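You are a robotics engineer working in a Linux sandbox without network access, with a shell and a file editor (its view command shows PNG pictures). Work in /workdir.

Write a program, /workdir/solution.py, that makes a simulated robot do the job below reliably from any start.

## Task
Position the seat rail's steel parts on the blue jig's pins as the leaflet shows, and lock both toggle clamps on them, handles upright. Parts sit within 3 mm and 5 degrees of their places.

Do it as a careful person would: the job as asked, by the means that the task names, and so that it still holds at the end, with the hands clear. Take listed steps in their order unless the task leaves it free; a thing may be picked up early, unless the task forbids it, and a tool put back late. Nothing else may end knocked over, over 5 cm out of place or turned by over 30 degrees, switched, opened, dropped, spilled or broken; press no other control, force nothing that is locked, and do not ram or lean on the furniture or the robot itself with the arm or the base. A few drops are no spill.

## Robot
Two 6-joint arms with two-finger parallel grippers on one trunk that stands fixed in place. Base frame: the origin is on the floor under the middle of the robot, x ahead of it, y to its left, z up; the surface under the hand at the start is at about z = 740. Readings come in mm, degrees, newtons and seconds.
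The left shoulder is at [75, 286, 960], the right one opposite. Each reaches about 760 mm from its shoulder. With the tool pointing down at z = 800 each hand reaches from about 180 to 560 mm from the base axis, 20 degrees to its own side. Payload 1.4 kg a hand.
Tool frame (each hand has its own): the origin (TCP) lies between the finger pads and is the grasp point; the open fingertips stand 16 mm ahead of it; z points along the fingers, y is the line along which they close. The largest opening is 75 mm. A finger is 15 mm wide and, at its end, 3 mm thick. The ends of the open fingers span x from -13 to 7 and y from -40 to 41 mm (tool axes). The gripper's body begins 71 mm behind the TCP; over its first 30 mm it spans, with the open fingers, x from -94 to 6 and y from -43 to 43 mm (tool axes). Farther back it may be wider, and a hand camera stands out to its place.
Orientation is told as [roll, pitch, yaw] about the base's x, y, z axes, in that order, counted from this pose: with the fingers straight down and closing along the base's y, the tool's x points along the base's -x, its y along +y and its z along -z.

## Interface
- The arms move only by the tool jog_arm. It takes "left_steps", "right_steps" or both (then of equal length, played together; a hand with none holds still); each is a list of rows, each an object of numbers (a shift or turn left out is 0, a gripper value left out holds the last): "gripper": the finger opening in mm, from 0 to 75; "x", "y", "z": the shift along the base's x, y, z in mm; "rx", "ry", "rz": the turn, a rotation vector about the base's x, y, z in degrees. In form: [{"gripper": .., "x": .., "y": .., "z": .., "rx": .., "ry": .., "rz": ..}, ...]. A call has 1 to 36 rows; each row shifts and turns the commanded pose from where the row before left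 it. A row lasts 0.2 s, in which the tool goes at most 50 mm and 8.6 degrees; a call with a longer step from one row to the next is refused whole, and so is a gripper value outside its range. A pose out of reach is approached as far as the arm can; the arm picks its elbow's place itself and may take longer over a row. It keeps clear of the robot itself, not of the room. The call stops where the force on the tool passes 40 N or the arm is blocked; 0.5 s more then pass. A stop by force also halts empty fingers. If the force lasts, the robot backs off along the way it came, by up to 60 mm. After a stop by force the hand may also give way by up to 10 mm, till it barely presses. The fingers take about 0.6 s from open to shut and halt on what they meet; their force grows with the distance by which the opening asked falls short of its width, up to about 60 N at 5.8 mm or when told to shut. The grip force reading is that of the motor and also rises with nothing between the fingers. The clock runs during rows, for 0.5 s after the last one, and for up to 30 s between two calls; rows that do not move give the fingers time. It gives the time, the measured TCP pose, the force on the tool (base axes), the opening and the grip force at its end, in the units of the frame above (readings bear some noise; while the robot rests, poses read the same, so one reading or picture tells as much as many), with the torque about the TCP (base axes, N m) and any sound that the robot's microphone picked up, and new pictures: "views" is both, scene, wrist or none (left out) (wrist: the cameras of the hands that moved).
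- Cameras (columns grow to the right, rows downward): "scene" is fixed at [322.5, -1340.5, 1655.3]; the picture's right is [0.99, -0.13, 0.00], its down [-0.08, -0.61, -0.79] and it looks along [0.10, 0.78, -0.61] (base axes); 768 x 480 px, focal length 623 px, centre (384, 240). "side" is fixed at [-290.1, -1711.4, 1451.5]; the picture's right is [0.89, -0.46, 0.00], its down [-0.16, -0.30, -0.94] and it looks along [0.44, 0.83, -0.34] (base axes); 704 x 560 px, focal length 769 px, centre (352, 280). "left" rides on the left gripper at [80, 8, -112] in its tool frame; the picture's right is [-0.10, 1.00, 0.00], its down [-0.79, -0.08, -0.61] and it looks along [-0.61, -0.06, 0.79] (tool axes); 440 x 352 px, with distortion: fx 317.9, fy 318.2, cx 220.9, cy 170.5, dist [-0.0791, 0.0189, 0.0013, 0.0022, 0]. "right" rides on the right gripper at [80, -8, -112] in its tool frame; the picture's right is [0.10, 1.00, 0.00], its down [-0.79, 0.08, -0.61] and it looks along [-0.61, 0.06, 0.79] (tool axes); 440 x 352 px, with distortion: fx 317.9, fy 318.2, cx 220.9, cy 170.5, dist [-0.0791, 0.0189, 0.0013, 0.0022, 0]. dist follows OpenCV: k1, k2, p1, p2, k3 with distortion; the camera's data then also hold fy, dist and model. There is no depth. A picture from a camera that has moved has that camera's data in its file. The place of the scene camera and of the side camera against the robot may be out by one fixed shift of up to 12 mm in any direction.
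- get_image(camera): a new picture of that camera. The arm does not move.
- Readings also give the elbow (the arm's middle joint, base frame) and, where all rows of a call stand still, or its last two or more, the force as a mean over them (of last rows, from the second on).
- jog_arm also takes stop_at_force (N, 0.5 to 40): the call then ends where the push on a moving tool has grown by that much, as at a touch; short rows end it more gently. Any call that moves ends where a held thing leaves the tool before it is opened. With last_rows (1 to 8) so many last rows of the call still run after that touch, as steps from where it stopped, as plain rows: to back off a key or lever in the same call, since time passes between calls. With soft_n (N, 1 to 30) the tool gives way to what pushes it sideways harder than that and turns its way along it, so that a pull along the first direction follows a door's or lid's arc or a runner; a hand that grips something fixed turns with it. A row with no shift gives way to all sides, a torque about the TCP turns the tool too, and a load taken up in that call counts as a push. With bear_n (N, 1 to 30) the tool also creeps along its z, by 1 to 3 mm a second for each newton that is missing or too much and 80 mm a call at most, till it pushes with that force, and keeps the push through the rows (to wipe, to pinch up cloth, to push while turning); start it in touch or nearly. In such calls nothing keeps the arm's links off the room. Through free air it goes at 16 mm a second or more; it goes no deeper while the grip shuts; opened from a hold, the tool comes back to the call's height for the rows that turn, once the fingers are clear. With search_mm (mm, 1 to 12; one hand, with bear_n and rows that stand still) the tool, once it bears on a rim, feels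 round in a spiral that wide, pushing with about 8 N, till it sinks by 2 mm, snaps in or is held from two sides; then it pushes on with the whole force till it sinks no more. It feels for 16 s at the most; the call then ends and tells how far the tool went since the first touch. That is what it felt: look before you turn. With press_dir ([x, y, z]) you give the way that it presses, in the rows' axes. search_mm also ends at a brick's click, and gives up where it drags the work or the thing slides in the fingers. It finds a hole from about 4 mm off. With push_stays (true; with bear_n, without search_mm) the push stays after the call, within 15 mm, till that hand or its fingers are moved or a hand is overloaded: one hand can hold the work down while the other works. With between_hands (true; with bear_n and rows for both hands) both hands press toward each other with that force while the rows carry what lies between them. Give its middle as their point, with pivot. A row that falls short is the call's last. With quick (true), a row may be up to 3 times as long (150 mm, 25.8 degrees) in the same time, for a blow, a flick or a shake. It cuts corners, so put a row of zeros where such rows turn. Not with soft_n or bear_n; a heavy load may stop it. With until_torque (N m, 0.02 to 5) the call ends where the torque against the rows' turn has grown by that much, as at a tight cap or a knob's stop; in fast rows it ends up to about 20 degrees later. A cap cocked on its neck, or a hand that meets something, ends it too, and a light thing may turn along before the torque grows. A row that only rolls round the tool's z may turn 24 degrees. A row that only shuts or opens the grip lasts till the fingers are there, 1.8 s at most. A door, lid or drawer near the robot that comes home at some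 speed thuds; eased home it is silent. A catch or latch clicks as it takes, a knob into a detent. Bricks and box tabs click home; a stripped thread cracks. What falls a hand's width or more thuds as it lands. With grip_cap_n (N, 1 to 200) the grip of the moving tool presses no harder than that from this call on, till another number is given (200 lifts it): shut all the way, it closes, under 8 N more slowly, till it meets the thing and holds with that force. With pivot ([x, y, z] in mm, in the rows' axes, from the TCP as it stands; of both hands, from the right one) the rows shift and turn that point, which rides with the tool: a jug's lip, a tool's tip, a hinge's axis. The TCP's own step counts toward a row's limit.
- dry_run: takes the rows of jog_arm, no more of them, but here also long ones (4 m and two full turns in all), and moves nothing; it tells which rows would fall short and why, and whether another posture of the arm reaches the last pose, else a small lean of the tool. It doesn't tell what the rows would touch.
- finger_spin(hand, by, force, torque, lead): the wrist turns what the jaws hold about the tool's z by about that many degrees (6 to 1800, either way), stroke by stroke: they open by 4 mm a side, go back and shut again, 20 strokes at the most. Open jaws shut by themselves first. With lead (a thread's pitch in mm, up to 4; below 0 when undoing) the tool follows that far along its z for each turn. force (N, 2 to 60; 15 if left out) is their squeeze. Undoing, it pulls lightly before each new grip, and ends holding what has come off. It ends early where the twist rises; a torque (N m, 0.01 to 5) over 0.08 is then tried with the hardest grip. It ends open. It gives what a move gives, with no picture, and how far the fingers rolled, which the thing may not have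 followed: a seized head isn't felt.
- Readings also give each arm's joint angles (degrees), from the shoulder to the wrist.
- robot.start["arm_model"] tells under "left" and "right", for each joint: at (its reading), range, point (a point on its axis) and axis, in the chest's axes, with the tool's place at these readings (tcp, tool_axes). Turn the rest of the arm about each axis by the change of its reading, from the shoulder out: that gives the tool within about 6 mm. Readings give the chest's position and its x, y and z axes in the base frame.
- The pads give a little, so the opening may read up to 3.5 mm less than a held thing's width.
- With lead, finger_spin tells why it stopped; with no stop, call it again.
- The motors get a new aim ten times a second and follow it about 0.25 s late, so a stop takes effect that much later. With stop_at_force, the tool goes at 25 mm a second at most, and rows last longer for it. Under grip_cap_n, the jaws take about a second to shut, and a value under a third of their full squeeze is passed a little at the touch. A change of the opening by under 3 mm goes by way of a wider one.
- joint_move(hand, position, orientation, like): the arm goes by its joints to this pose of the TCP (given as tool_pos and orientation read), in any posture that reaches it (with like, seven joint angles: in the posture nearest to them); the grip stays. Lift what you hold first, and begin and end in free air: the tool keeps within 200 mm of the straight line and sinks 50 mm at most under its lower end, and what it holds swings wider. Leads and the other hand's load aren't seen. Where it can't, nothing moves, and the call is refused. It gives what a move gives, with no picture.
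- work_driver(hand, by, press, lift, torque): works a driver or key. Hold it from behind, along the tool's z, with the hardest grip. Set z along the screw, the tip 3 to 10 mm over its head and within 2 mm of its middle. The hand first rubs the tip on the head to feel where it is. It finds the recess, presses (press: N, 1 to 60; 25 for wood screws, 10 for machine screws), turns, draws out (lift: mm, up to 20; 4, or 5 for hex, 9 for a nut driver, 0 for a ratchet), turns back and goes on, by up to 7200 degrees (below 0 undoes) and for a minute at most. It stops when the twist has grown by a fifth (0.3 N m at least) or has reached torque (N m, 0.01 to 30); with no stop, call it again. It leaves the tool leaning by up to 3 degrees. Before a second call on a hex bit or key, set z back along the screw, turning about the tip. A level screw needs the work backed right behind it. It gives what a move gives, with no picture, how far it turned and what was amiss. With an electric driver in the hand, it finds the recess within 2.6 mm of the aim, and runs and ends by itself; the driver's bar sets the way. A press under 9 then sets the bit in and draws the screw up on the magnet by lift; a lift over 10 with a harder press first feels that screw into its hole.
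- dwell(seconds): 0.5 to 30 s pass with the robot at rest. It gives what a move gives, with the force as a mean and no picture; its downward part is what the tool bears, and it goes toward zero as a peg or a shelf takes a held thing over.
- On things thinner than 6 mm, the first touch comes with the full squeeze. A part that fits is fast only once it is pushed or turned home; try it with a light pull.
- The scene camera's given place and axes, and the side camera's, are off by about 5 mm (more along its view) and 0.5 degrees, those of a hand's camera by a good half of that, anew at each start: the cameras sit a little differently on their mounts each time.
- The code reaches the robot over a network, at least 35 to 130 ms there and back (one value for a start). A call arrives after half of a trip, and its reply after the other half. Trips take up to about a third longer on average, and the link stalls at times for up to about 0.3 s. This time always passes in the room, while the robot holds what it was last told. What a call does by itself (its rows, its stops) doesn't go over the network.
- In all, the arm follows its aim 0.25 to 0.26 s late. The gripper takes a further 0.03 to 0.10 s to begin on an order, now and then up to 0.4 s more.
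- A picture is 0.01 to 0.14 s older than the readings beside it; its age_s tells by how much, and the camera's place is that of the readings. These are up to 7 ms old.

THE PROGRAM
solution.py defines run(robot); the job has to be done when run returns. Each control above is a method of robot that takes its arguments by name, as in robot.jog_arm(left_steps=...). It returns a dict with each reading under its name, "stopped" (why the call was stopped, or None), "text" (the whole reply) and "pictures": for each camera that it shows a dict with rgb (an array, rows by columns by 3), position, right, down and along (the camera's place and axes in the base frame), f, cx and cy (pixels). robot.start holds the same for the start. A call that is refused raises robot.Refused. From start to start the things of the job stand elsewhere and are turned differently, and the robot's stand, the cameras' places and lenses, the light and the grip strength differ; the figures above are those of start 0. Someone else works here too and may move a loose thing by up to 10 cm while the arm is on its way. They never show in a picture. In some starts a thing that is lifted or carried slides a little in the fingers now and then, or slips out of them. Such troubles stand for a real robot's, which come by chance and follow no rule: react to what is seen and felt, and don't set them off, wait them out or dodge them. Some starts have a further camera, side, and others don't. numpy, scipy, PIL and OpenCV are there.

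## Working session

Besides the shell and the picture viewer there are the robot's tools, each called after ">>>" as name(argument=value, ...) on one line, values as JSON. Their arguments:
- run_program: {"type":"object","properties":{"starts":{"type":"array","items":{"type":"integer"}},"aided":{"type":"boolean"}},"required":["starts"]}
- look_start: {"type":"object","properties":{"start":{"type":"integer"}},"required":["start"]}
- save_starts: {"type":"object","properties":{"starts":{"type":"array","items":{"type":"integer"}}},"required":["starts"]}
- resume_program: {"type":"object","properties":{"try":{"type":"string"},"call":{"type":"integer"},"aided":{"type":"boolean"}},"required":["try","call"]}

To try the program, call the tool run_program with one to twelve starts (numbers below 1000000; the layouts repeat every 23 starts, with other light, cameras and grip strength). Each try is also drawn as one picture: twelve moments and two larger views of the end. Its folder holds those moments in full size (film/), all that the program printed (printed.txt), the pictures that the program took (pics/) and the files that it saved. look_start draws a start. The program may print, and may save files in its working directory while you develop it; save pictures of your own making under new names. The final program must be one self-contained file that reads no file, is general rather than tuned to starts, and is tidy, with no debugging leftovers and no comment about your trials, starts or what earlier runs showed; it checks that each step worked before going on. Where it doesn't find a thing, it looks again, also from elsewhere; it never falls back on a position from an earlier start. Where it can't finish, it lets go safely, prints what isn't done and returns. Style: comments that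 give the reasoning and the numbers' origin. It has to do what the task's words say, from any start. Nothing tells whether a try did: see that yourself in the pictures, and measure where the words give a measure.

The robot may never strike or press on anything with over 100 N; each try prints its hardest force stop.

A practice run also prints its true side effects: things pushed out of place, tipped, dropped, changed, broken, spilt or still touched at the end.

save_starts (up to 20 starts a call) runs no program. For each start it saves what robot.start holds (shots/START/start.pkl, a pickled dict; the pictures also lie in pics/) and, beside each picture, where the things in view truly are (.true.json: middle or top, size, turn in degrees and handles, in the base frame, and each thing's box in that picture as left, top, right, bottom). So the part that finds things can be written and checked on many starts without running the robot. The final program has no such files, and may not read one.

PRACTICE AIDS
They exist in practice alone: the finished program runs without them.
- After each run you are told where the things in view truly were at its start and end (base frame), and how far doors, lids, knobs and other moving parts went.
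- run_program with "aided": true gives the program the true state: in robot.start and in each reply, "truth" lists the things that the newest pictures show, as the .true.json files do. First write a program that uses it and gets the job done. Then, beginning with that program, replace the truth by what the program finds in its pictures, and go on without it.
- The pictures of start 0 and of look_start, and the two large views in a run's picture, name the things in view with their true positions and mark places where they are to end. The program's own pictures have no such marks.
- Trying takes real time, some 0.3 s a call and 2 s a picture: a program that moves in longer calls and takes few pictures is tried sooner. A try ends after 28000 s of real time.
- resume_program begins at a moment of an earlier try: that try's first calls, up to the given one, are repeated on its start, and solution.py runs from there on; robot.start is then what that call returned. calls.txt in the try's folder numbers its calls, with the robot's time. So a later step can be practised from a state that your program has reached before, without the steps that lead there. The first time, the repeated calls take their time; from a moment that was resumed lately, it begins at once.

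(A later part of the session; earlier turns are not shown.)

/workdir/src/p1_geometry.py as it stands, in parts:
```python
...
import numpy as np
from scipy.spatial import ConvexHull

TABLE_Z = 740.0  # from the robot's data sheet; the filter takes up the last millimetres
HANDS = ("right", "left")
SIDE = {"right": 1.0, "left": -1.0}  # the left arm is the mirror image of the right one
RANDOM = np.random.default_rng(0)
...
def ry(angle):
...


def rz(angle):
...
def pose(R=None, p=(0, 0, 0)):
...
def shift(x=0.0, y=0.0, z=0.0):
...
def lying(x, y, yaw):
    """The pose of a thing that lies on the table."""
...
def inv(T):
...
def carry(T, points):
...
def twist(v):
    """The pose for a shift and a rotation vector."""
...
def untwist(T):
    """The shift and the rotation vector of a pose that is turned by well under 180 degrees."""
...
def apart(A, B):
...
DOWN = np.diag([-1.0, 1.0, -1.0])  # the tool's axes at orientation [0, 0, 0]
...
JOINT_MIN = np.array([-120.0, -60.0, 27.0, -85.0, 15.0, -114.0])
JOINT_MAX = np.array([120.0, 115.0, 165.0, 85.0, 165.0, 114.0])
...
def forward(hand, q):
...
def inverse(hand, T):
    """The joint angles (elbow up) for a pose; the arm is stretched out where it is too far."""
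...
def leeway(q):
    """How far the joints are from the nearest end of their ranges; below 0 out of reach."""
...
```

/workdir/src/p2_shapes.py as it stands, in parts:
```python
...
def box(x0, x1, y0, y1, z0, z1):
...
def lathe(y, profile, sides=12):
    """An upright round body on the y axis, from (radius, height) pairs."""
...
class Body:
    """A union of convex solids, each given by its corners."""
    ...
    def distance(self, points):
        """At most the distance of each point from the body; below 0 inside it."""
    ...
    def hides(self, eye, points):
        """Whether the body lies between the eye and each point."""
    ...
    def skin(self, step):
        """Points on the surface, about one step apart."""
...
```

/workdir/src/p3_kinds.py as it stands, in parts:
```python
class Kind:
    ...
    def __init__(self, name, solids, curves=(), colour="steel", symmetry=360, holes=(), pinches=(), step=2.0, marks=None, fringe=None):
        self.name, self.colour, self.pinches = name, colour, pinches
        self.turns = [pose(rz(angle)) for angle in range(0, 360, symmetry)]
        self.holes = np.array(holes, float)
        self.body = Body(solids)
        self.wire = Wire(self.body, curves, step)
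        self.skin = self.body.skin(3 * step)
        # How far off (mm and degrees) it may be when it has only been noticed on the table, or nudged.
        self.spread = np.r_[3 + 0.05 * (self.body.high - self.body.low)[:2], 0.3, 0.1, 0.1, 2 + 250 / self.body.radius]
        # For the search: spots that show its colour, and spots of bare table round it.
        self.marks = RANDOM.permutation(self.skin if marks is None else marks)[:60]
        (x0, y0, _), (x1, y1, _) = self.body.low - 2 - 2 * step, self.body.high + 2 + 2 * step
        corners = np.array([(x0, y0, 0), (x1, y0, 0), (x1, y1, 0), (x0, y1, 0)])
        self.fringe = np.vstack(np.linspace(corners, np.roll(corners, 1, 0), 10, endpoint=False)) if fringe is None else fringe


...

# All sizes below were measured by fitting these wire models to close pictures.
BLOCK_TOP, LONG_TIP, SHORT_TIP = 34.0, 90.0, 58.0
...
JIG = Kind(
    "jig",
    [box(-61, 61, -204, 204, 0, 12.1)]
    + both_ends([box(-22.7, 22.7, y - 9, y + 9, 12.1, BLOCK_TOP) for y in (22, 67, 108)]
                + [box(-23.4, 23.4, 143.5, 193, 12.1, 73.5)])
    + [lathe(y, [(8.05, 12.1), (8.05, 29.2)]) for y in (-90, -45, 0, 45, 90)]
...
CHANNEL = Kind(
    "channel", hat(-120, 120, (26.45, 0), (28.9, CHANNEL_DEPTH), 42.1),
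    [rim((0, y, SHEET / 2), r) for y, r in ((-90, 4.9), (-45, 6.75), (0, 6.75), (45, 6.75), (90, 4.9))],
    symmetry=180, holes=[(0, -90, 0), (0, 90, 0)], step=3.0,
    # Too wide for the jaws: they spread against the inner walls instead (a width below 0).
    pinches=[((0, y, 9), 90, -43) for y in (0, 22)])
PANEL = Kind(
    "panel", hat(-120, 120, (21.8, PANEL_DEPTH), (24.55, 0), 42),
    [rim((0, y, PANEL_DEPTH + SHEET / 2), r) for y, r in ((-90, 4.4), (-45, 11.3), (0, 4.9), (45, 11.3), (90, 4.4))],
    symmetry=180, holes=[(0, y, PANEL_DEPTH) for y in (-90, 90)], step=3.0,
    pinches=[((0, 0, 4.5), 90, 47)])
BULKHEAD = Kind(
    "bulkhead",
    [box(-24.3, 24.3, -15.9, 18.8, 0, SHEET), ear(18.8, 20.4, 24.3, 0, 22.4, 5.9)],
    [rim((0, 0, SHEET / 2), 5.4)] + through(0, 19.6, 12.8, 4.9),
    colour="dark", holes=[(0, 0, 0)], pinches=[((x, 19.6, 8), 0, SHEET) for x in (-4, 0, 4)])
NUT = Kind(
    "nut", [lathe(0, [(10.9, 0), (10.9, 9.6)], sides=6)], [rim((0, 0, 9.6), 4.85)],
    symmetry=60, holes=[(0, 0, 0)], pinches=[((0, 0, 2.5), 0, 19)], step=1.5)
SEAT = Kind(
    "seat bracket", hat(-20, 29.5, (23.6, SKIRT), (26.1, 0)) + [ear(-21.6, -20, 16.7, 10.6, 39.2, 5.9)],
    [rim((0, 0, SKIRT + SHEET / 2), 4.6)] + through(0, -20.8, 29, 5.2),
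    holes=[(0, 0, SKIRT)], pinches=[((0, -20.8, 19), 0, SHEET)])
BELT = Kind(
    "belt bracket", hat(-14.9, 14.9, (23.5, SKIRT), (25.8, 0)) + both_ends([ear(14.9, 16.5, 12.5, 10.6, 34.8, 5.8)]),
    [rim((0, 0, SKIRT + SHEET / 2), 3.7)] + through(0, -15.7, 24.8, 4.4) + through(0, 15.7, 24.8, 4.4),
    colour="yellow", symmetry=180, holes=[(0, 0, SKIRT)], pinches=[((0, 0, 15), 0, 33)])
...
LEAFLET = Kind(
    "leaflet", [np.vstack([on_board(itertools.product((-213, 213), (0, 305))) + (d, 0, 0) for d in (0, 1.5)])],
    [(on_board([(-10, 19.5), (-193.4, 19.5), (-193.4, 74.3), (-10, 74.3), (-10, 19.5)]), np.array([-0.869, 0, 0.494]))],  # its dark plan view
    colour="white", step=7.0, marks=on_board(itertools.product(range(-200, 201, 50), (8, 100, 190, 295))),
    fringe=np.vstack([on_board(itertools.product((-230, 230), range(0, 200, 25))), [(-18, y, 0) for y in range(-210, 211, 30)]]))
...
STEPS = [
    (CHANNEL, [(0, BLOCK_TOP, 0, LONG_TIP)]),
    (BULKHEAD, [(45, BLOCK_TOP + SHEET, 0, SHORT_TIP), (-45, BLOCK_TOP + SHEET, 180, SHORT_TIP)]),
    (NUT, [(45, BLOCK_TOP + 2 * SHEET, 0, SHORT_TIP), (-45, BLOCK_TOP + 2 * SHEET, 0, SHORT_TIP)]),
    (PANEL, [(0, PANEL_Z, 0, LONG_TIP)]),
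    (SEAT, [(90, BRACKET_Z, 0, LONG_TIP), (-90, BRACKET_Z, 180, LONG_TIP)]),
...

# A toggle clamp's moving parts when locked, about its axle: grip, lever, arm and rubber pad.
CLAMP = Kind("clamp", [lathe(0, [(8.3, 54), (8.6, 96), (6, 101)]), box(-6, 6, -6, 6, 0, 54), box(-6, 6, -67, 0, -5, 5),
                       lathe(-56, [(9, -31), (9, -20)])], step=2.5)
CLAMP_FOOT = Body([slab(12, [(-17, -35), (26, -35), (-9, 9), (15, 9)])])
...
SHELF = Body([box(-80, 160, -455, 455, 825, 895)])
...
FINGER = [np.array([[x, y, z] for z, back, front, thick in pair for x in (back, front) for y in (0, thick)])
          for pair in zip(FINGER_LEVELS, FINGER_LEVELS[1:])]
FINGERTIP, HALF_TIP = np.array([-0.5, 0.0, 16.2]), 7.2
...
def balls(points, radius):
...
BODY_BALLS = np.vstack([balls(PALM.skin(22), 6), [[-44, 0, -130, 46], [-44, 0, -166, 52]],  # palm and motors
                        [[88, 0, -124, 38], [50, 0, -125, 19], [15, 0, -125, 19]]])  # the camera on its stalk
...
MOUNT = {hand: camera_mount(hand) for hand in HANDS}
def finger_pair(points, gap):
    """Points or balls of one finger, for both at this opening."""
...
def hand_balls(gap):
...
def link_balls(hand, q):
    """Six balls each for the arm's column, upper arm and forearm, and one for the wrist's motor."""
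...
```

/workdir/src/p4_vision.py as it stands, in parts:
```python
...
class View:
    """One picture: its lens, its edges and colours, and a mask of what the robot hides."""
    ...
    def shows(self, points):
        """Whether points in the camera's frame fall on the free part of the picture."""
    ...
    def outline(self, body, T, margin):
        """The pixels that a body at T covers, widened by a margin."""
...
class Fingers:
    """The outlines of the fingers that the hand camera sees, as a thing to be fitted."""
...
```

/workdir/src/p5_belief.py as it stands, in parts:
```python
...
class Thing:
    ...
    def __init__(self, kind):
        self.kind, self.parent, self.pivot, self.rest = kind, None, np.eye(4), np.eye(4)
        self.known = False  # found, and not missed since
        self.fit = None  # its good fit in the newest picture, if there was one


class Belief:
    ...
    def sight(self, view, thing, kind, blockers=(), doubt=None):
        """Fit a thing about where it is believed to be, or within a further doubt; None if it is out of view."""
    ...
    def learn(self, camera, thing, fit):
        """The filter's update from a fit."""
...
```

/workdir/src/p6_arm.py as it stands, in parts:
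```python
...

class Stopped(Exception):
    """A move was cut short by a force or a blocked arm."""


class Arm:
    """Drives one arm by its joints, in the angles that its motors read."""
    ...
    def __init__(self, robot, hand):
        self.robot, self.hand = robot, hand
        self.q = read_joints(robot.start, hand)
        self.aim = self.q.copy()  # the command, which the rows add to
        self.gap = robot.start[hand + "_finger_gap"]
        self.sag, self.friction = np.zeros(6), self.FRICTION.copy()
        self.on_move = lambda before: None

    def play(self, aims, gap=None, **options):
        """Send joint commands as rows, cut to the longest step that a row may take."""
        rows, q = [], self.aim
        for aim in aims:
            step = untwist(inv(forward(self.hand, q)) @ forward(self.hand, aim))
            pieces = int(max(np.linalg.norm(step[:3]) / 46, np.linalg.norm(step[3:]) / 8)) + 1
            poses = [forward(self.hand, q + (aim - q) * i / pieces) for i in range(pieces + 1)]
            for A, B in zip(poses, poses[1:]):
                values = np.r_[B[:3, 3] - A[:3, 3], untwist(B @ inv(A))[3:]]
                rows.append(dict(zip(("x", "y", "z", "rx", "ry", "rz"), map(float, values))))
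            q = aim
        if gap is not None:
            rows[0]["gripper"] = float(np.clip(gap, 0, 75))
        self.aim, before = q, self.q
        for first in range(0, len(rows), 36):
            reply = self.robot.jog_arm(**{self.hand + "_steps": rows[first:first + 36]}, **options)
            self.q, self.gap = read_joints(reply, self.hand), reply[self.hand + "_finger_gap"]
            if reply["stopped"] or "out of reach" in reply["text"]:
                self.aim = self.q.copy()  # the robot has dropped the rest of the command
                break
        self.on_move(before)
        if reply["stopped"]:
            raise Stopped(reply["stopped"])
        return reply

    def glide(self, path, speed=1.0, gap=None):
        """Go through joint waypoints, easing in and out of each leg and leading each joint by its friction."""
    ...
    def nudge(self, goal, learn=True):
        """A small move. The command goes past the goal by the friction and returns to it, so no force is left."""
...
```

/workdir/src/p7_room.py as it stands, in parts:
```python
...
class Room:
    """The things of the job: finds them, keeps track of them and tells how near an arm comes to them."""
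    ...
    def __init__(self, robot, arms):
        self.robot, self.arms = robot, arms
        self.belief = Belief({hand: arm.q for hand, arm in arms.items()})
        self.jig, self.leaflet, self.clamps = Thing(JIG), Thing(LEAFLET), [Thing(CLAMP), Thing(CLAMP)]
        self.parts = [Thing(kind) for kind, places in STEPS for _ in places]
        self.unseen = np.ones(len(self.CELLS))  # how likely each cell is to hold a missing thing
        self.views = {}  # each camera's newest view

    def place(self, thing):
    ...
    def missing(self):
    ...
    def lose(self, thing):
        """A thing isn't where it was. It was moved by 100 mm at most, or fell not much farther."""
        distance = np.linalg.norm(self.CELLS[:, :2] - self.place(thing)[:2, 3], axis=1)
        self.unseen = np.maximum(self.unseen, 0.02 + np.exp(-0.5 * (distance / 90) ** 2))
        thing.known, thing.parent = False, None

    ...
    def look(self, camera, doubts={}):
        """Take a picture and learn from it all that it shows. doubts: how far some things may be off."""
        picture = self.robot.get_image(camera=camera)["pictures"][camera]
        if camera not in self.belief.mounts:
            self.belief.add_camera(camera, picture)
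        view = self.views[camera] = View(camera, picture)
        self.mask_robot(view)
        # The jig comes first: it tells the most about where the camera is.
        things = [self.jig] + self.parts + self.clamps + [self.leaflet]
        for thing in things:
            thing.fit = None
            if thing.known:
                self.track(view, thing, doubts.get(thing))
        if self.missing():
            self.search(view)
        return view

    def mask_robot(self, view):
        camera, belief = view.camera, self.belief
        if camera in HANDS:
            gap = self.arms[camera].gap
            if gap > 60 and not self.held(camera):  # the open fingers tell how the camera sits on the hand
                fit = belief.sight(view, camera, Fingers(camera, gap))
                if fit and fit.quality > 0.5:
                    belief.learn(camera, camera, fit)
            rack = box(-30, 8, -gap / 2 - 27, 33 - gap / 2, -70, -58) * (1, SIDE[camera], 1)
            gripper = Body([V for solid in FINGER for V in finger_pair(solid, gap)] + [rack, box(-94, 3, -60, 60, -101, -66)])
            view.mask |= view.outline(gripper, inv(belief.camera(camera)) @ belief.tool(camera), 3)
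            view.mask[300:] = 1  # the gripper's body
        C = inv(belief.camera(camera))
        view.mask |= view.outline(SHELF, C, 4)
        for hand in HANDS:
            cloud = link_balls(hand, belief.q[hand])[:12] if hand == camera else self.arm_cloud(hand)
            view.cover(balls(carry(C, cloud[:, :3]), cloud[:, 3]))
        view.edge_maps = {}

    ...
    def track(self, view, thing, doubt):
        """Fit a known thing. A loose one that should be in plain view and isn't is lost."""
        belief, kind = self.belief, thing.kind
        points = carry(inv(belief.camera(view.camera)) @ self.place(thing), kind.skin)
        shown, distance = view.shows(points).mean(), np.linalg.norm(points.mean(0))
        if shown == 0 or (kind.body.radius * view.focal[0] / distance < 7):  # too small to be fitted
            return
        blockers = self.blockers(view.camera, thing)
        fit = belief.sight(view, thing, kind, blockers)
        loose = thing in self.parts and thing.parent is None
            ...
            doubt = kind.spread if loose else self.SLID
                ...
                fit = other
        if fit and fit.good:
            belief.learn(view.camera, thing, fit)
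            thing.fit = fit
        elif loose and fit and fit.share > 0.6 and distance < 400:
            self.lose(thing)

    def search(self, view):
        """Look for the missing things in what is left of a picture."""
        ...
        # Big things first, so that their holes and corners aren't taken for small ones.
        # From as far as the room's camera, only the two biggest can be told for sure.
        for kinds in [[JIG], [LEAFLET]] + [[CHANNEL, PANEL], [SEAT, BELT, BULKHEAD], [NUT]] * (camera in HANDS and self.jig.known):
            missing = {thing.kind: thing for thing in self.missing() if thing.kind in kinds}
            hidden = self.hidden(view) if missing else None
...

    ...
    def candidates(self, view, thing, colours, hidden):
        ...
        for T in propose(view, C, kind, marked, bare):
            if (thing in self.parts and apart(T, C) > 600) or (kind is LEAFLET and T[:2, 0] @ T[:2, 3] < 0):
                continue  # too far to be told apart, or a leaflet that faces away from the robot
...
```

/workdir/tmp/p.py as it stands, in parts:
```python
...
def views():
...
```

View /workdir/tmp/m1.jpg

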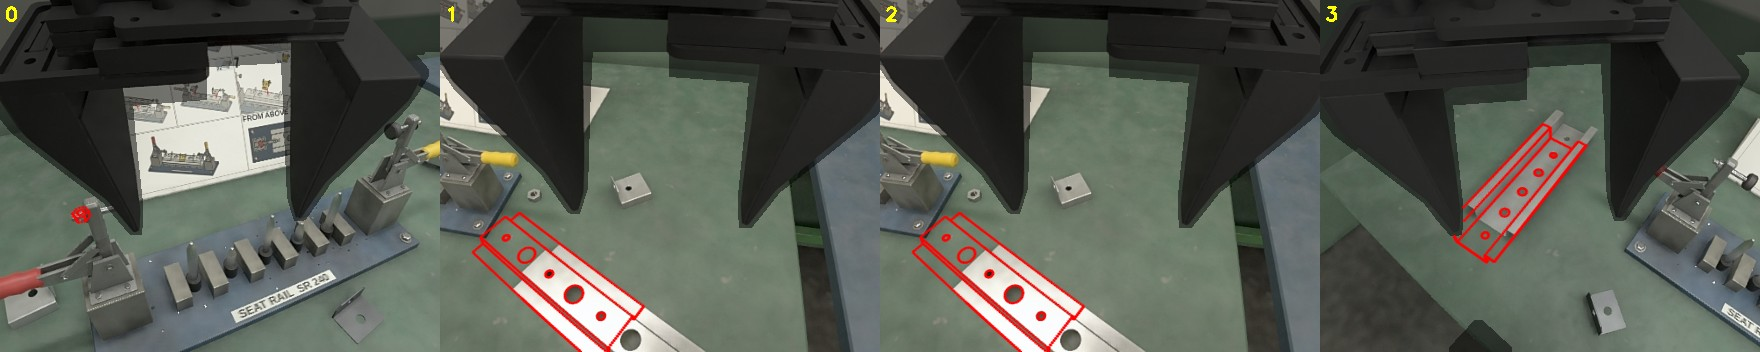

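```bash
cd /workdir && python3 - <<'EOF'
s=open('src/p3_kinds.py').read()
s=s.replace("self.spread = np.r_[3 + 0.05 * (self.body.high - self.body.low)[:2], 0.3, 0.1, 0.1, 2 + 250 / self.body.radius]",
"""# A long thing looks much the same when shifted along itself.
        size = (self.body.high - self.body.low)[:2]
        self.spread = np.r_[np.minimum(4 + size ** 2 / 2000, 30), 0.3, 0.1, 0.1, 1 + 270 / self.body.radius]""")
s=s.replace("lathe(-56, [(9, -31), (9, -20)])], step=2.5)","lathe(-56, [(5, -20), (5, 20)]), lathe(-56, [(9, -31), (9, -20)])], step=2.5)")
s=s.replace("grip, lever, arm and rubber pad.","grip, lever, arm, spindle and pad.")
open('src/p3_kinds.py','w').write(s)
s=open('src/p5_belief.py').read()
s=s.replace('''        self.fit = None  # its good''','''        self.sightings = 0  # plain views of it since it was found
        self.fit = None  # its good''')
open('src/p5_belief.py','w').write(s)
s=open('src/p7_room.py').read()
s=s.replace("thing.known, thing.parent = False, None","thing.known, thing.parent, thing.sightings = False, None, 0")
s=s.replace('''        if fit and fit.good:
            belief.learn(view.camera, thing, fit)
            thing.fit = fit
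        elif loose and fit and fit.share > 0.6 and distance < 400:
''','''        plain = bool(fit) and fit.share > 0.6 and distance < 500
        if fit and fit.good:
            belief.learn(view.camera, thing, fit)
            thing.fit, thing.sightings = fit, thing.sightings + plain
        elif loose and plain:
''')
s=s.replace('''        # From as far as the room's camera, only the two biggest can be told for sure.
        for kinds in [[JIG], [LEAFLET]] + [[CHANNEL, PANEL], [SEAT, BELT, BULKHEAD], [NUT]] * (camera in HANDS and self.jig.known):
''','''        for kinds in ([JIG], [LEAFLET], [CHANNEL, PANEL], [SEAT, BELT, BULKHEAD], [NUT]):
            if kinds[0].body.radius < 100 and not (camera in HANDS and self.jig.known):
                break  # the room's camera is too far off to tell the small parts apart
''')
s=s.replace("if (thing in self.parts and apart(T, C) > 600) or","if (kind.body.radius < 100 and apart(T, C) > 550) or")
open('src/p7_room.py','w').write(s)
EOF
cat > src/p8_plan.py <<'EOF'
# -------------------------------------------------------------------------- planning

class Grip:
    """One way to hold a part: the tool's pose in the part's frame, and the jaws' openings."""

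    def __init__(self, tool, width, cost=0.0):
        self.pose, self.width, self.cost = tool, width, cost
        # To come, to hold and to leave. A width below 0 means that the jaws spread to hold.
        self.wide, self.shut, self.free = min(abs(width + 14), 75), 0 if width > 0 else 75, abs(width + 7)


def grips_for(kind):
    """Each pinch from both sides, at each pitch about its closing axis that keeps the hand off the part."""
    grips = []
    for (spot, turn, width), turned, flip, pitch in itertools.product(kind.pinches, kind.turns, (0, 180), range(-30, 41, 10)):
        R = rz(turn + flip) @ ry(-pitch) @ DOWN
        tip = np.add(spot, (0, 0, HALF_TIP * abs(math.sin(math.radians(pitch)))))  # its lower corner stays as high
        # Pitched fingers hold a long part at a corner only, about which it can swing.
        grip = Grip(turned @ pose(R, tip - R @ FINGERTIP), width, (pitch / (10 if kind.body.radius > 100 else 30)) ** 2)
        cloud = hand_balls(grip.free)
        if ((kind.body.distance(carry(grip.pose, cloud[:, :3])) - cloud[:, 3]).min() > 0.5
                and not any(np.allclose(grip.pose, other.pose, atol=0.01) for other in grips)):
            grips.append(grip)
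    return grips


GRIPS = {kind: grips_for(kind) for kind, _ in STEPS}


class Place:
    """Where a part is to go: on the jig, with its pins' tips standing that far through it, or on the table."""

    def __init__(self, T, jig=None, through=0.0):
        self.pose, self.jig, self.through = T, jig, through


class Space:
    """The obstacles for one arm, as they stand now."""

    FAR = 60.0  # no distance beyond this matters
    LEVERS = np.radians([600, 600, 480, 280, 220, 150])  # mm that a degree of each joint moves the hand at most
    RAISED = np.array([10.0, 90.0, 65.0, 90.0])  # joints 2 to 5 with the hand high over the table and drawn in

    def __init__(self, room, hand, skip=()):
        self.belief, self.hand = room.belief, hand
        solids = room.solids(skip=[room.held(hand), *skip]) + [(SHELF, np.eye(4))]
        if not room.jig.known:  # stay over anything as tall as the clamps
            solids.append((Body([box(160, 900, -900, 900, TABLE_Z, TABLE_Z + 190)]), np.eye(4)))
        if not room.leaflet.known:  # and out of the far half of the table
            solids.append((Body([box(520, 900, -900, 900, TABLE_Z, TABLE_Z + 280)]), np.eye(4)))
        self.solids = [(body, inv(T), carry(T, body.middle)) for body, T in solids]
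        other = HANDS[hand == HANDS[0]]
        rough = np.vstack([BODY_BALLS[-5:], [(-35, 0, -50, 90)]])
        self.other = np.vstack([balls(carry(self.belief.tool(other), rough[:, :3]), rough[:, 3]), link_balls(other, self.belief.q[other])])

    def gaps(self, q, cloud):
        """The distances of the hand's cloud, and of the forearm, from each obstacle near them."""
        links, points = link_balls(self.hand, q), carry(self.belief.tool(self.hand, q), cloud[:, :3])
        arms = np.vstack([self.other, links[:12]])
        gaps = [(cdist(points, arms[:, :3]) - arms[:, 3] - cloud[:, 3:]).min(), (points[:, 2] - cloud[:, 3]).min() - TABLE_Z]
        points, radii = np.vstack([points, links[12:, :3]]), np.concatenate([cloud[:, 3], links[12:, 3]])
        low, high = (points - radii[:, None]).min(0), (points + radii[:, None]).max(0)
        for body, into, middle in self.solids:
            if np.linalg.norm(middle - middle.clip(low, high)) < body.radius + self.FAR:
                local = carry(into, points)
                near = np.linalg.norm(local - local.clip(body.low, body.high), axis=1) - radii < self.FAR
                gaps.append((body.distance(local[near]) - radii[near]).min(initial=self.FAR))
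        return np.minimum(gaps, self.FAR)

    def cost(self, poses, cloud, margin=1.0):
        """How awkward it is to have the tool at these poses; infinite out of reach or too near something."""
        joints = []
        for T in poses:
            joints.append(self.belief.joints(self.hand, T))
            if leeway(joints[-1]) < 1:
                return math.inf
        worst = 0.0
        for q in joints:
            gaps = self.gaps(q, cloud)
            if gaps.min() < margin:
                return math.inf
            worst = max(worst, 4 * np.exp(-gaps / 4).sum() + 3 * math.exp(-leeway(q) / 5))
        return worst

    def route(self, goal, cloud, margin):
        """The shortest of some chains of joint waypoints that keeps a margin, or as much of it as its ends have."""
        start, tool = self.belief.q[self.hand], lambda q: self.belief.tool(self.hand, q)
        ends = [(tool(q), self.gaps(q, cloud).min()) for q in (start, goal)]

        def clear(a, b):
            length, done = np.abs(b - a) @ self.LEVERS, 0.0
            while done < length:
                q = a + (b - a) * done / length
                spare = self.gaps(q, cloud).min() - min(margin, *(gap - 2 + 0.2 * apart(tool(q), T) for T, gap in ends))
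                if spare < 0:
                    return False
                done += max(spare, 10)
            return True

        def waypoint(near, far):
            up, drawn, rolled, swung = RANDOM.random(4) ** (1, 1.5, 3, 4)
            q = inverse(self.hand, shift(z=180 * up) @ forward(self.hand, near))
            q[1:5] += (self.RAISED - q[1:5]) * drawn
            q[[0, 5]] += (far - q)[[0, 5]] * (swung, rolled)
            return q.clip(JOINT_MIN, JOINT_MAX)

        chains = [[goal]] + [[waypoint(*pair) for pair, chance in (((start, goal), 0.3), ((start, goal), 0.6), ((goal, start), 0.7))
                              if RANDOM.random() < chance] + [goal] for _ in range(200)]
        chains = chains[:1] + [chain for chain in chains if len(chain) > 1]
        chains.sort(key=lambda chain: sum(80 + np.linalg.norm((b - a) * self.LEVERS) for a, b in zip([start] + chain, chain)))
        return next((chain for chain in chains if all(clear(a, b) for a, b in zip([start] + chain, chain))), None)


class Planner:
    """Chooses grips, places to set a part down on the way, and places to look from."""

    def __init__(self, room):
        self.room, self.belief = room, room.belief

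    def pose_of(self, place):
        return self.room.place(place.jig) @ place.pose

    def rise(self, T):
        """How far a part at T is lifted straight up: clear of the pins' tips on the jig, else clear of its neighbours."""
        local = inv(self.room.place(self.room.jig)) @ T
        on_jig = np.all(np.abs(local[:2, 3]) < JIG.body.high[:2])
        return max(35.0, LONG_TIP + 18 - local[2, 3]) if on_jig else 35.0

    def stance(self, space, T, grip, gap):
        """The cost of a grip on a part at T, with the way straight up from there."""
        if leeway(inverse(space.hand, T @ grip.pose)) < -8:
            return math.inf
        return space.cost([shift(z=z) @ T @ grip.pose for z in np.linspace(0, self.rise(T), 5)], hand_balls(gap))

    def move(self, part, places):
        """The best next move of a part toward one of these places: (cost, hand, grip, place)."""
        room, kind, here = self.room, part.kind, self.room.place(part)
        spaces = {hand: Space(room, hand, skip=[part]) for hand in HANDS}
        if part.parent in HANDS:
            starts = [(0.0, part.parent, Grip(inv(here) @ self.belief.tool(part.parent), part.grip.width))]
        else:
            starts = self.ranked((grip.cost + self.stance(spaces[hand], here, grip, grip.wide), hand, grip)
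                                 for hand in HANDS for grip in GRIPS[kind])
        goals = [Place(place.pose @ turn, place.jig, place.through) for place in places for turn in kind.turns]
        direct = self.ranked((cost + self.stance(spaces[hand], self.pose_of(goal), grip, grip.free), hand, grip, goal)
                             for cost, hand, grip in starts for goal in goals)
        # Setting a part down and taking it anew is worth it only to avoid a very tight or stretched move.
        detour = 6.0
        if not starts or (direct and direct[0][0] < detour):
            return direct[0] if direct else None
        ends = self.ranked((grip.cost + self.stance(spaces[hand], self.pose_of(goal), grip, grip.free), hand, grip)
                           for hand in HANDS for grip in GRIPS[kind] for goal in goals)
        options = direct[:1]
        for spot in itertools.islice(self.free_spots(part), 150):
            second = min((cost + self.stance(spaces[hand], spot, grip, grip.wide) for cost, hand, grip in ends[:6]), default=math.inf)
            if second < math.inf:
                options += self.ranked((detour + cost + second + self.stance(spaces[hand], spot, grip, grip.wide) + apart(spot, here) / 300,
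                                        hand, grip, Place(spot)) for cost, hand, grip in starts[:6])[:1]
            if len(options) > 12:
                break
        return next(iter(self.ranked(options)), None)

    @staticmethod
    def ranked(options):
        return sorted((option for option in options if option[0] < math.inf), key=lambda option: option[0])

    def free_spots(self, part):
        """Poses on the bare table between the robot and the leaflet, 25 mm clear of all else."""
        room, solids = self.room, [(body, inv(T)) for body, T in self.room.solids(skip=[part])]
        # The table is known to reach as far as the things that were found on it.
        low, high = np.min(room.seen_at, axis=0), np.max(room.seen_at, axis=0)
        for _ in range(3000):
            spot = lying(*RANDOM.uniform(low, high), RANDOM.uniform(0, 360))
            points = carry(spot, part.kind.skin[::3])
            if (points[:, 0].min() > 200 and np.all(points[:, :2] > low - 45) and np.all(points[:, :2] < high + 45)
                    and all(body.distance(carry(into, points)).min() > 25 for body, into in solids)):
                yield spot

    def viewpoint(self, hand, point, R, distance, margin):
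        """Joints that put a point on the tool's axis, with the tool about that far off and turned about as R."""
        space, cloud = Space(self.room, hand), hand_balls(75)
        for spread in np.linspace(0, 1.5, 150):
            turned = twist(np.r_[0, 0, 0, RANDOM.normal(0, spread, 3) * (20, 20, 50)])[:3, :3] @ R
            T = pose(turned, point - turned @ (0, 0, distance + 100 * spread * RANDOM.random()))
            eye = carry(T, MOUNT[hand][:3, 3])
            blocked = any(body.hides(carry(into, eye), carry(into, point[None]))[0] for body, into, _ in space.solids)
            if not blocked and space.cost([T], cloud, margin) < math.inf:
                yield self.belief.joints(hand, T)

    def lookouts(self, wanted, hands, margin):
        """Poses of either hand, best first, by how much of the wanted cells they show: (hand, joints)."""
        room, options = self.room, []
        cells, wanted = room.CELLS[wanted > 0.02 * wanted.max()], wanted[wanted > 0.02 * wanted.max()]
        for hand in hands:
            space, view = Space(room, hand), room.lenses[hand]
            for _ in range(120):
                point = cells[RANDOM.choice(len(cells), p=wanted / wanted.sum())]
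                heading = math.degrees(math.atan2(point[1] + 300 * SIDE[hand], point[0] - 60))
                R = rz(heading + RANDOM.uniform(-110, 110)) @ ry(RANDOM.uniform(-35, 35)) @ DOWN
                T = pose(R, point - R @ (MOUNT[hand][:3, 3] + RANDOM.uniform(300, 480) * np.array([-0.4, 0, 0.92])))
                q = self.belief.joints(hand, T)
                if leeway(q) > 2 and space.gaps(q, hand_balls(75)).min() > margin:
                    C = T @ MOUNT[hand]
                    seen = carry(inv(C), cells)
                    # A cell counts if a part on it would be in view whole, and near enough to be told.
                    shown = np.all([view.shows(seen + step) for step in ((30, 30, 0), (-30, -30, 0), (30, -30, 0), (-30, 30, 0))], axis=0)
                    shown &= np.linalg.norm(seen, axis=1) < 490
                    for body, into, _ in space.solids:
                        if body.radius > 150 and shown.any():
                            shown[shown] = ~body.hides(carry(into, C[:3, 3]), carry(into, cells[shown] + (0, 0, 5)))
                    effort = np.linalg.norm((q - self.belief.q[hand]) * Space.LEVERS)
                    options.append((wanted @ shown / (1 + effort / 2000), hand, q))
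        return [option[1:] for option in sorted(options, key=lambda option: -option[0])]


EOF
cat > src/p9_job.py <<'EOF'
# ------------------------------------------------------------------------------- job

class Job:
    """The steps of the leaflet. One arm works at a time; the other waits drawn in, at its own side."""

    ATTEMPTS = 8

    def __init__(self, robot):
        self.arms = {hand: Arm(robot, hand) for hand in HANDS}
        self.room = Room(robot, self.arms)
        self.belief, self.planner = self.room.belief, Planner(self.room)
        self.cameras = [camera for camera in robot.start["pictures"] if camera not in HANDS]
        self.parked = dict.fromkeys(HANDS, False)
        self.loaded = {}  # each part that is on the jig, and its place
        for hand, arm in self.arms.items():
            arm.on_move = self.belief.moved

    # ---- moving

    def margin(self, hand):
        """Room to keep on the way. An arm is some 30 mm off until the jig has been seen from it."""
        return 18.0 if self.room.jig_views[hand] >= 2 else 45.0

    def travel(self, hand, goal, gap=None):
        """Go to these joint angles round all obstacles."""
        arm, part = self.arms[hand], self.room.held(hand)
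        cloud = hand_balls(max(arm.gap, gap or 0))
        if part:
            cloud = np.vstack([cloud, balls(carry(inv(self.belief.tool(hand)) @ self.room.place(part), part.kind.skin), 0)])
        space = Space(self.room, hand)
        path = space.route(goal, cloud, self.margin(hand)) or space.route(goal, cloud, self.margin(hand) / 2)
        if path is None:
            raise Setback(f"the {hand} arm has no clear way")
        self.parked[hand] = False
        arm.glide(path, 0.7 if part else 1.0, gap)
        if np.abs(arm.q - goal).max() > 5:
            raise Setback(f"the {hand} arm didn't get where it was sent")

    def park(self, hand):
        if not self.parked[hand]:
            turn = rz(-25 * SIDE[hand])
            self.travel(hand, inverse(hand, pose(turn @ ry(-5) @ DOWN, (60, -300 * SIDE[hand], 1040) + turn @ (200, 0, 0))), 75)
            self.parked[hand] = True

    def use(self, hand):
        self.park(HANDS[hand == HANDS[0]])

    def miss(self, hand, aim, spots):
        """How far some spots of the tool frame are from where the aim puts them: across, and too high."""
        error = carry(self.belief.tool(hand), spots) - carry(aim, spots)
        return np.linalg.norm(error[:, :2], axis=1).max(), error[:, 2].mean()

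    def slide(self, hand, aim):
        """Go straight and slowly, in pieces short enough for the joints' arcs not to matter."""
        start = self.belief.tool(hand)
        step = untwist(inv(start) @ aim)
        pieces = int(np.linalg.norm(step[:3]) / 28) + 1
        path = [self.belief.joints(hand, start @ twist(step * (k + 1) / pieces)) for k in range(pieces)]
        self.arms[hand].glide([q.clip(JOINT_MIN - 2, JOINT_MAX + 2) for q in path], 0.3)

    def settle(self, hand, aim, spots, tolerance):
        """Nudge the arm until the spots are within a tolerance of their aim."""
        for tries in range(10):
            across, high = self.miss(hand, aim, spots)
            if across < tolerance * (1 + 0.07 * tries) and abs(high) < 2 * tolerance:
                return
            self.arms[hand].nudge(self.belief.joints(hand, aim))
        raise Setback(f"the {hand} arm won't come to rest at its aim")

    def look_at(self, hand, thing, point, R, distance, doubt=None):
        """Look at a thing from about that far along the tool's axis; from elsewhere if that doesn't show it."""
        for tries in range(3):
            goals = self.planner.viewpoint(hand, point, R, distance + 30 * tries, self.margin(hand))
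            goal = next(itertools.islice(goals, 12 * tries, None), None)
            if goal is not None:
                self.travel(hand, goal, 75)
                self.room.look(hand, {thing: doubt})
                if not thing.known or (thing.fit and thing.fit.share > 0.3):
                    break
        return thing.known and thing.fit is not None

    # ---- finding

    def survey(self):
        """Look round until every thing is found and each loose part has been seen plainly twice."""
        room = self.room
        for looks in range(40):
            doubtful = [part for part in room.parts if part.known and part.parent is None and part.sightings < 2]
            raw = [hand for hand in HANDS if room.jig_views[hand] < 2]
            if not (room.missing() or doubtful or raw):
                return
            if looks % 10 == 0 and (looks or not room.jig.known):
                for hand in HANDS:
                    self.park(hand)
                room.unseen = np.maximum(room.unseen, 0.05)
                for camera in self.cameras:
                    if room.missing():
                        room.look(camera)
            near = lambda thing, size: np.exp(-0.5 * np.square((room.CELLS - room.place(thing)[:3, 3]) / size).sum(1))
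            if room.jig.known and raw:
                wanted, hands = near(room.jig, 60), raw[:1]
            else:
                wanted = room.unseen * bool(room.missing()) * (near(room.jig, 250) if room.jig.known else 1)
                wanted, hands = wanted + sum(near(part, 20) for part in doubtful) * max(wanted.max(), 0.01), HANDS
            for hand, goal in self.planner.lookouts(wanted, hands, max(map(self.margin, hands)) + 5)[:3]:
                try:
                    self.use(hand)
                    self.travel(hand, goal, 75)
                except Setback:
                    continue
                room.look(hand)
                break
        if room.missing():
            raise Setback("not found: " + ", ".join(thing.kind.name for thing in room.missing()))

    # ---- loading

    def pick(self, part, hand, grip):
        room, belief, arm, kind = self.room, self.belief, self.arms[hand], part.kind
        aim = lambda height=0.0: shift(z=height) @ room.place(part) @ grip.pose
        planned, tips = aim(), FINGERTIP[None]
        self.use(hand)
        if not self.look_at(hand, part, carry(room.place(part), (0, 0, kind.body.high[2] + 2)), planned[:3, :3], 100):
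            raise Setback(f"the {kind.name} isn't where it was")
        if self.planner.stance(Space(room, hand, skip=[part]), room.place(part), grip, grip.wide) == math.inf:
            raise Setback(f"the {kind.name} lies otherwise than it seemed")
        rise = self.planner.rise(room.place(part))
        self.travel(hand, belief.joints(hand, aim(rise)), grip.wide)
        room.look(hand)
        if part.fit is None or apart(aim(), planned) > 20:
            raise Setback(f"the {kind.name} isn't where it was")
        self.settle(hand, aim(rise), tips, 2.5)
        self.slide(hand, aim(rise / 2.5))
        self.settle(hand, aim(rise / 2.5), tips, 2.0)
        self.slide(hand, aim(1))
        self.settle(hand, aim(), tips, 1.2)
        # The closing jaws centre the part and square it to the pads; the rest stays as it was.
        slack = untwist(inv(aim()) @ belief.tool(hand)) * (1, 0, 1, 0, 1, 0)
        arm.grip(grip.shut)
        part.grip = grip
        belief.put(part, inv(grip.pose @ twist(slack)), [1.2, 0.8, 1.2, 2, 2, 2], parent=hand, pivot=shift(*FINGERTIP))
        self.slide(hand, shift(z=rise) @ belief.tool(hand))
        self.check_hold(part, hand)

    def check_hold(self, part, hand):
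        """See how the part sits in the fingers."""
        for doubt in (Room.SLID, 2.5 * Room.SLID):
            self.room.look(hand, {part: doubt})
            if part.fit:
                return
        self.room.lose(part)
        raise Setback(f"the {part.kind.name} isn't in the fingers")

    def put(self, part, hand, place):
        room, belief, arm, kind = self.room, self.belief, self.arms[hand], part.kind
        held = lambda: inv(belief.tool(hand)) @ room.place(part)
        aim = lambda height: shift(z=height) @ self.planner.pose_of(place) @ inv(held())
        holes = lambda: carry(held(), kind.holes)
        rise, hover = self.planner.rise(self.planner.pose_of(place)), place.through + 5
        self.travel(hand, belief.joints(hand, aim(rise)))
        self.check_hold(part, hand)
        self.settle(hand, aim(rise), holes(), 2.0)
        self.slide(hand, aim(hover + 3))
        if place.jig:
            self.check_hold(part, hand)
            self.settle(hand, aim(hover), holes(), 1.0)
        # Down in short steps: a part that has missed its pin holds the soft arm back.
        for height in [h for h in (hover - 9, hover - 17, *np.arange(hover - 29, 0, -12)) if h > 2] + [-0.5]:
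            for _ in range(3):
                arm.nudge(belief.joints(hand, aim(height)), learn=False)
                if self.miss(hand, aim(height), holes())[1] < 2.5:
                    break
            else:
                raise Setback(f"the {kind.name} doesn't go down")
        arm.grip(part.grip.free)
        belief.put(part, place.pose, [0.5, 0.5, 0.3, 0.3, 0.3, 1.5] if place.jig else [2, 2, 0.3, 0.1, 0.1, 2], parent=place.jig)
        self.slide(hand, shift(z=rise) @ belief.tool(hand))
        point = carry(room.place(part), (0, -15 * (kind is not NUT), kind.body.high[2] + 1))
        if not self.look_at(hand, part, point, belief.tool(hand)[:3, :3], 100, [2, 2, 3, 3, 3, 5] if place.jig else None):
            if part.known:
                room.lose(part)
            raise Setback(f"the {kind.name} isn't where it was put")

    def seated(self, part, place):
        """Whether a part is within 2 mm and 3.5 degrees of a place: the task's limits, less what a fit may be off."""
        error = untwist(inv(self.planner.pose_of(place)) @ self.room.place(part))
        return np.linalg.norm(error[:3]) < 2 and np.linalg.norm(error[3:]) < 3.5

    def load(self, kind, places):
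        """Move one part of this kind a step on: onto one of its places, or to where it can be gripped for that."""
        room = self.room
        parts = [part for part in room.parts if part.known and part.parent in HANDS]
        if not parts:
            self.survey()
            parts = [part for part in room.parts if part.kind is kind and part not in self.loaded]
        moves = [(*move, part) for part in parts if (move := self.planner.move(part, places))]
        if not moves:
            raise Setback(f"no grip on the {kind.name} is within reach")
        _, hand, grip, place, part = min(moves, key=lambda move: move[0])
        if part.parent != hand:
            self.pick(part, hand, grip)
        self.put(part, hand, place)
        if place.jig:
            if not self.seated(part, place):
                raise Setback(f"the {kind.name} doesn't sit right")
            self.loaded[part] = min(places, key=lambda other: apart(other.pose, place.pose))

    def back_off(self):
        """After a setback: open an empty hand a little and go straight up, clear of the pins."""
        for hand, arm in self.arms.items():
            low = TABLE_Z + LONG_TIP + 40 - carry(self.belief.tool(hand), FINGERTIP)[2]
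            if low > 0:
                self.slide(hand, shift(z=min(low, 70)) @ self.belief.tool(hand))

    def insist(self, step, done):
        for _ in range(self.ATTEMPTS):
            try:
                step()
            except Setback as setback:
                print("Trying again:", setback)
                self.back_off()
            if done():
                return
        raise Setback("too many attempts")

    def run(self):
        self.survey()
        for kind, spots in STEPS:
            places = [Place(pose(rz(turn), (0, y, z)), self.room.jig, tip - z - kind.holes[0, 2]) for y, z, turn, tip in spots]
            free = lambda: [place for place in places if place not in self.loaded.values()]
            self.insist(lambda: self.load(kind, free()), lambda: not free())
        for hand in HANDS:
            self.park(hand)


def run(robot):
    Job(robot).run()
EOF
python3 - <<'EOF'
s=open('/workdir/src/p6_arm.py').read()
s=s.replace('''class Stopped(Exception):
    """A move was cut short by a force or a blocked arm."""''','''class Setback(Exception):
    """A step didn't work out; it may when tried again."""''').replace("raise Stopped(","raise Setback(")
s=s.replace("self.on_move = lambda before: None","self.on_move = lambda hand, q: None").replace("self.aim, before = q, self.q","self.aim = q").replace("self.on_move(before)","self.on_move(self.hand, self.q)")
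open('/workdir/src/p6_arm.py','w').write(s)
s=open('/workdir/src/p1_geometry.py').read()
s=s.replace("from scipy.spatial import ConvexHull\n","from scipy.spatial import ConvexHull\nfrom scipy.spatial.distance import cdist\n")
open('/workdir/src/p1_geometry.py','w').write(s)
s=open('/workdir/src/p7_room.py').read()
s=s.replace('''        self.views = {}  # each camera's newest view
''','''        self.seen_at = []  # where parts have lain
        self.jig_views = dict.fromkeys(HANDS, 0)
        self.lenses = {hand: View(hand, robot.start["pictures"][hand]) for hand in HANDS}  # for planning views
        for view in self.lenses.values():
            self.mask_hand(view)
''')
s=s.replace("view = self.views[camera] = View(camera, picture)","view = View(camera, picture)")
s=s.replace('''        if self.missing():
            self.search(view)
''','''        if self.missing():
            self.search(view)
        if camera in HANDS and self.jig.fit:
            self.jig_views[camera] += self.jig.fit.share > 0.3
        self.seen_at += [self.place(part)[:2, 3] for part in self.parts if part.fit and part.parent is None and part.sightings > 1]
''')
a=s.index('    def mask_robot('); b=s.index("        C = inv(belief.camera(camera))\n        view.mask |= view.outline(SHELF")
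s=s[:a]+'''    def mask_hand(self, view):
        hand, belief, gap = view.camera, self.belief, self.arms[view.camera].gap
        if gap > 60 and not self.held(hand):  # the open fingers tell how the camera sits on the hand
            fit = belief.sight(view, hand, Fingers(hand, gap))
            if fit and fit.quality > 0.5:
                belief.learn(hand, hand, fit)
        rack = box(-30, 8, -gap / 2 - 27, 33 - gap / 2, -70, -58) * (1, SIDE[hand], 1)
        gripper = Body([V for solid in FINGER for V in finger_pair(solid, gap)] + [rack, box(-94, 3, -60, 60, -101, -66)])
        view.mask |= view.outline(gripper, inv(belief.camera(hand)) @ belief.tool(hand), 3)
        view.mask[300:] = 1  # the gripper's body

    def mask_robot(self, view):
        camera, belief = view.camera, self.belief
        if camera in HANDS:
            self.mask_hand(view)
'''+s[b:]
open('/workdir/src/p7_room.py','w').write(s)
s=open('/workdir/src/p5_belief.py').read()
s=s.replace('''        self.fit = None  # its good''','''        self.grip = None  # how it was last taken
        self.fit = None  # its good''')
open('/workdir/src/p5_belief.py','w').write(s)
EOF
python3 - <<'EOF'
import pickle
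st=pickle.load(open('/workdir/shots/0/start.pkl','rb')); print(st.keys(), st['pictures'].keys())
print(pickle.load(open('/workdir/runs/010_start0/log.pkl','rb'))['truth'][:3])
EOF
ls runs/010_start0; head -5 runs/010_start0/calls.txt | cut -c1-300
```

```text
dict_keys(['stopped', 'text', 'clock', 'left_tool_pos', 'left_orientation', 'left_wrist_force', 'left_moment', 'left_finger_gap', 'left_gripper_force', 'left_joint angles', 'left_elbow', 'right_tool_pos', 'right_orientation', 'right_wrist_force', 'right_moment', 'right_finger_gap', 'right_gripper_force', 'right_joint angles', 'right_elbow', 'chest position', 'chest axes', 'pictures', 'arm_model']) dict_keys(['scene', 'right', 'left', 'side'])
[{'name': 'deep rail channel', 'centre': [574.0, 275.0, 753.0], 'size': [240.0, 84.0, 26.0], 'yaw': -179.0, 'tilt': 0, 'foot_top_z': [740.0, 766.0]}, {'name': 'shallow closing panel', 'centre': [405.0, -606.0, 748.0], 'size': [240.0, 84.0, 16.0], 'yaw': -94.0, 'tilt': 0, 'foot_top_z': [740.0, 756.0]}, {'name': 'dark bulkhead', 'centre': [405.0, -232.0, 751.0], 'size': [37.0, 49.0, 23.0], 'yaw': 85.0, 'tilt': 0, 'foot_top_z': [740.0, 763.0]}]
calls.txt
film
film.png
log.pkl
pics
printed.txt
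solution.py
1 2.8 s jog_arm
2 6.8 s jog_arm
3 6.9 s get_image
4 9.6 s jog_arm
5 9.7 s get_image
```

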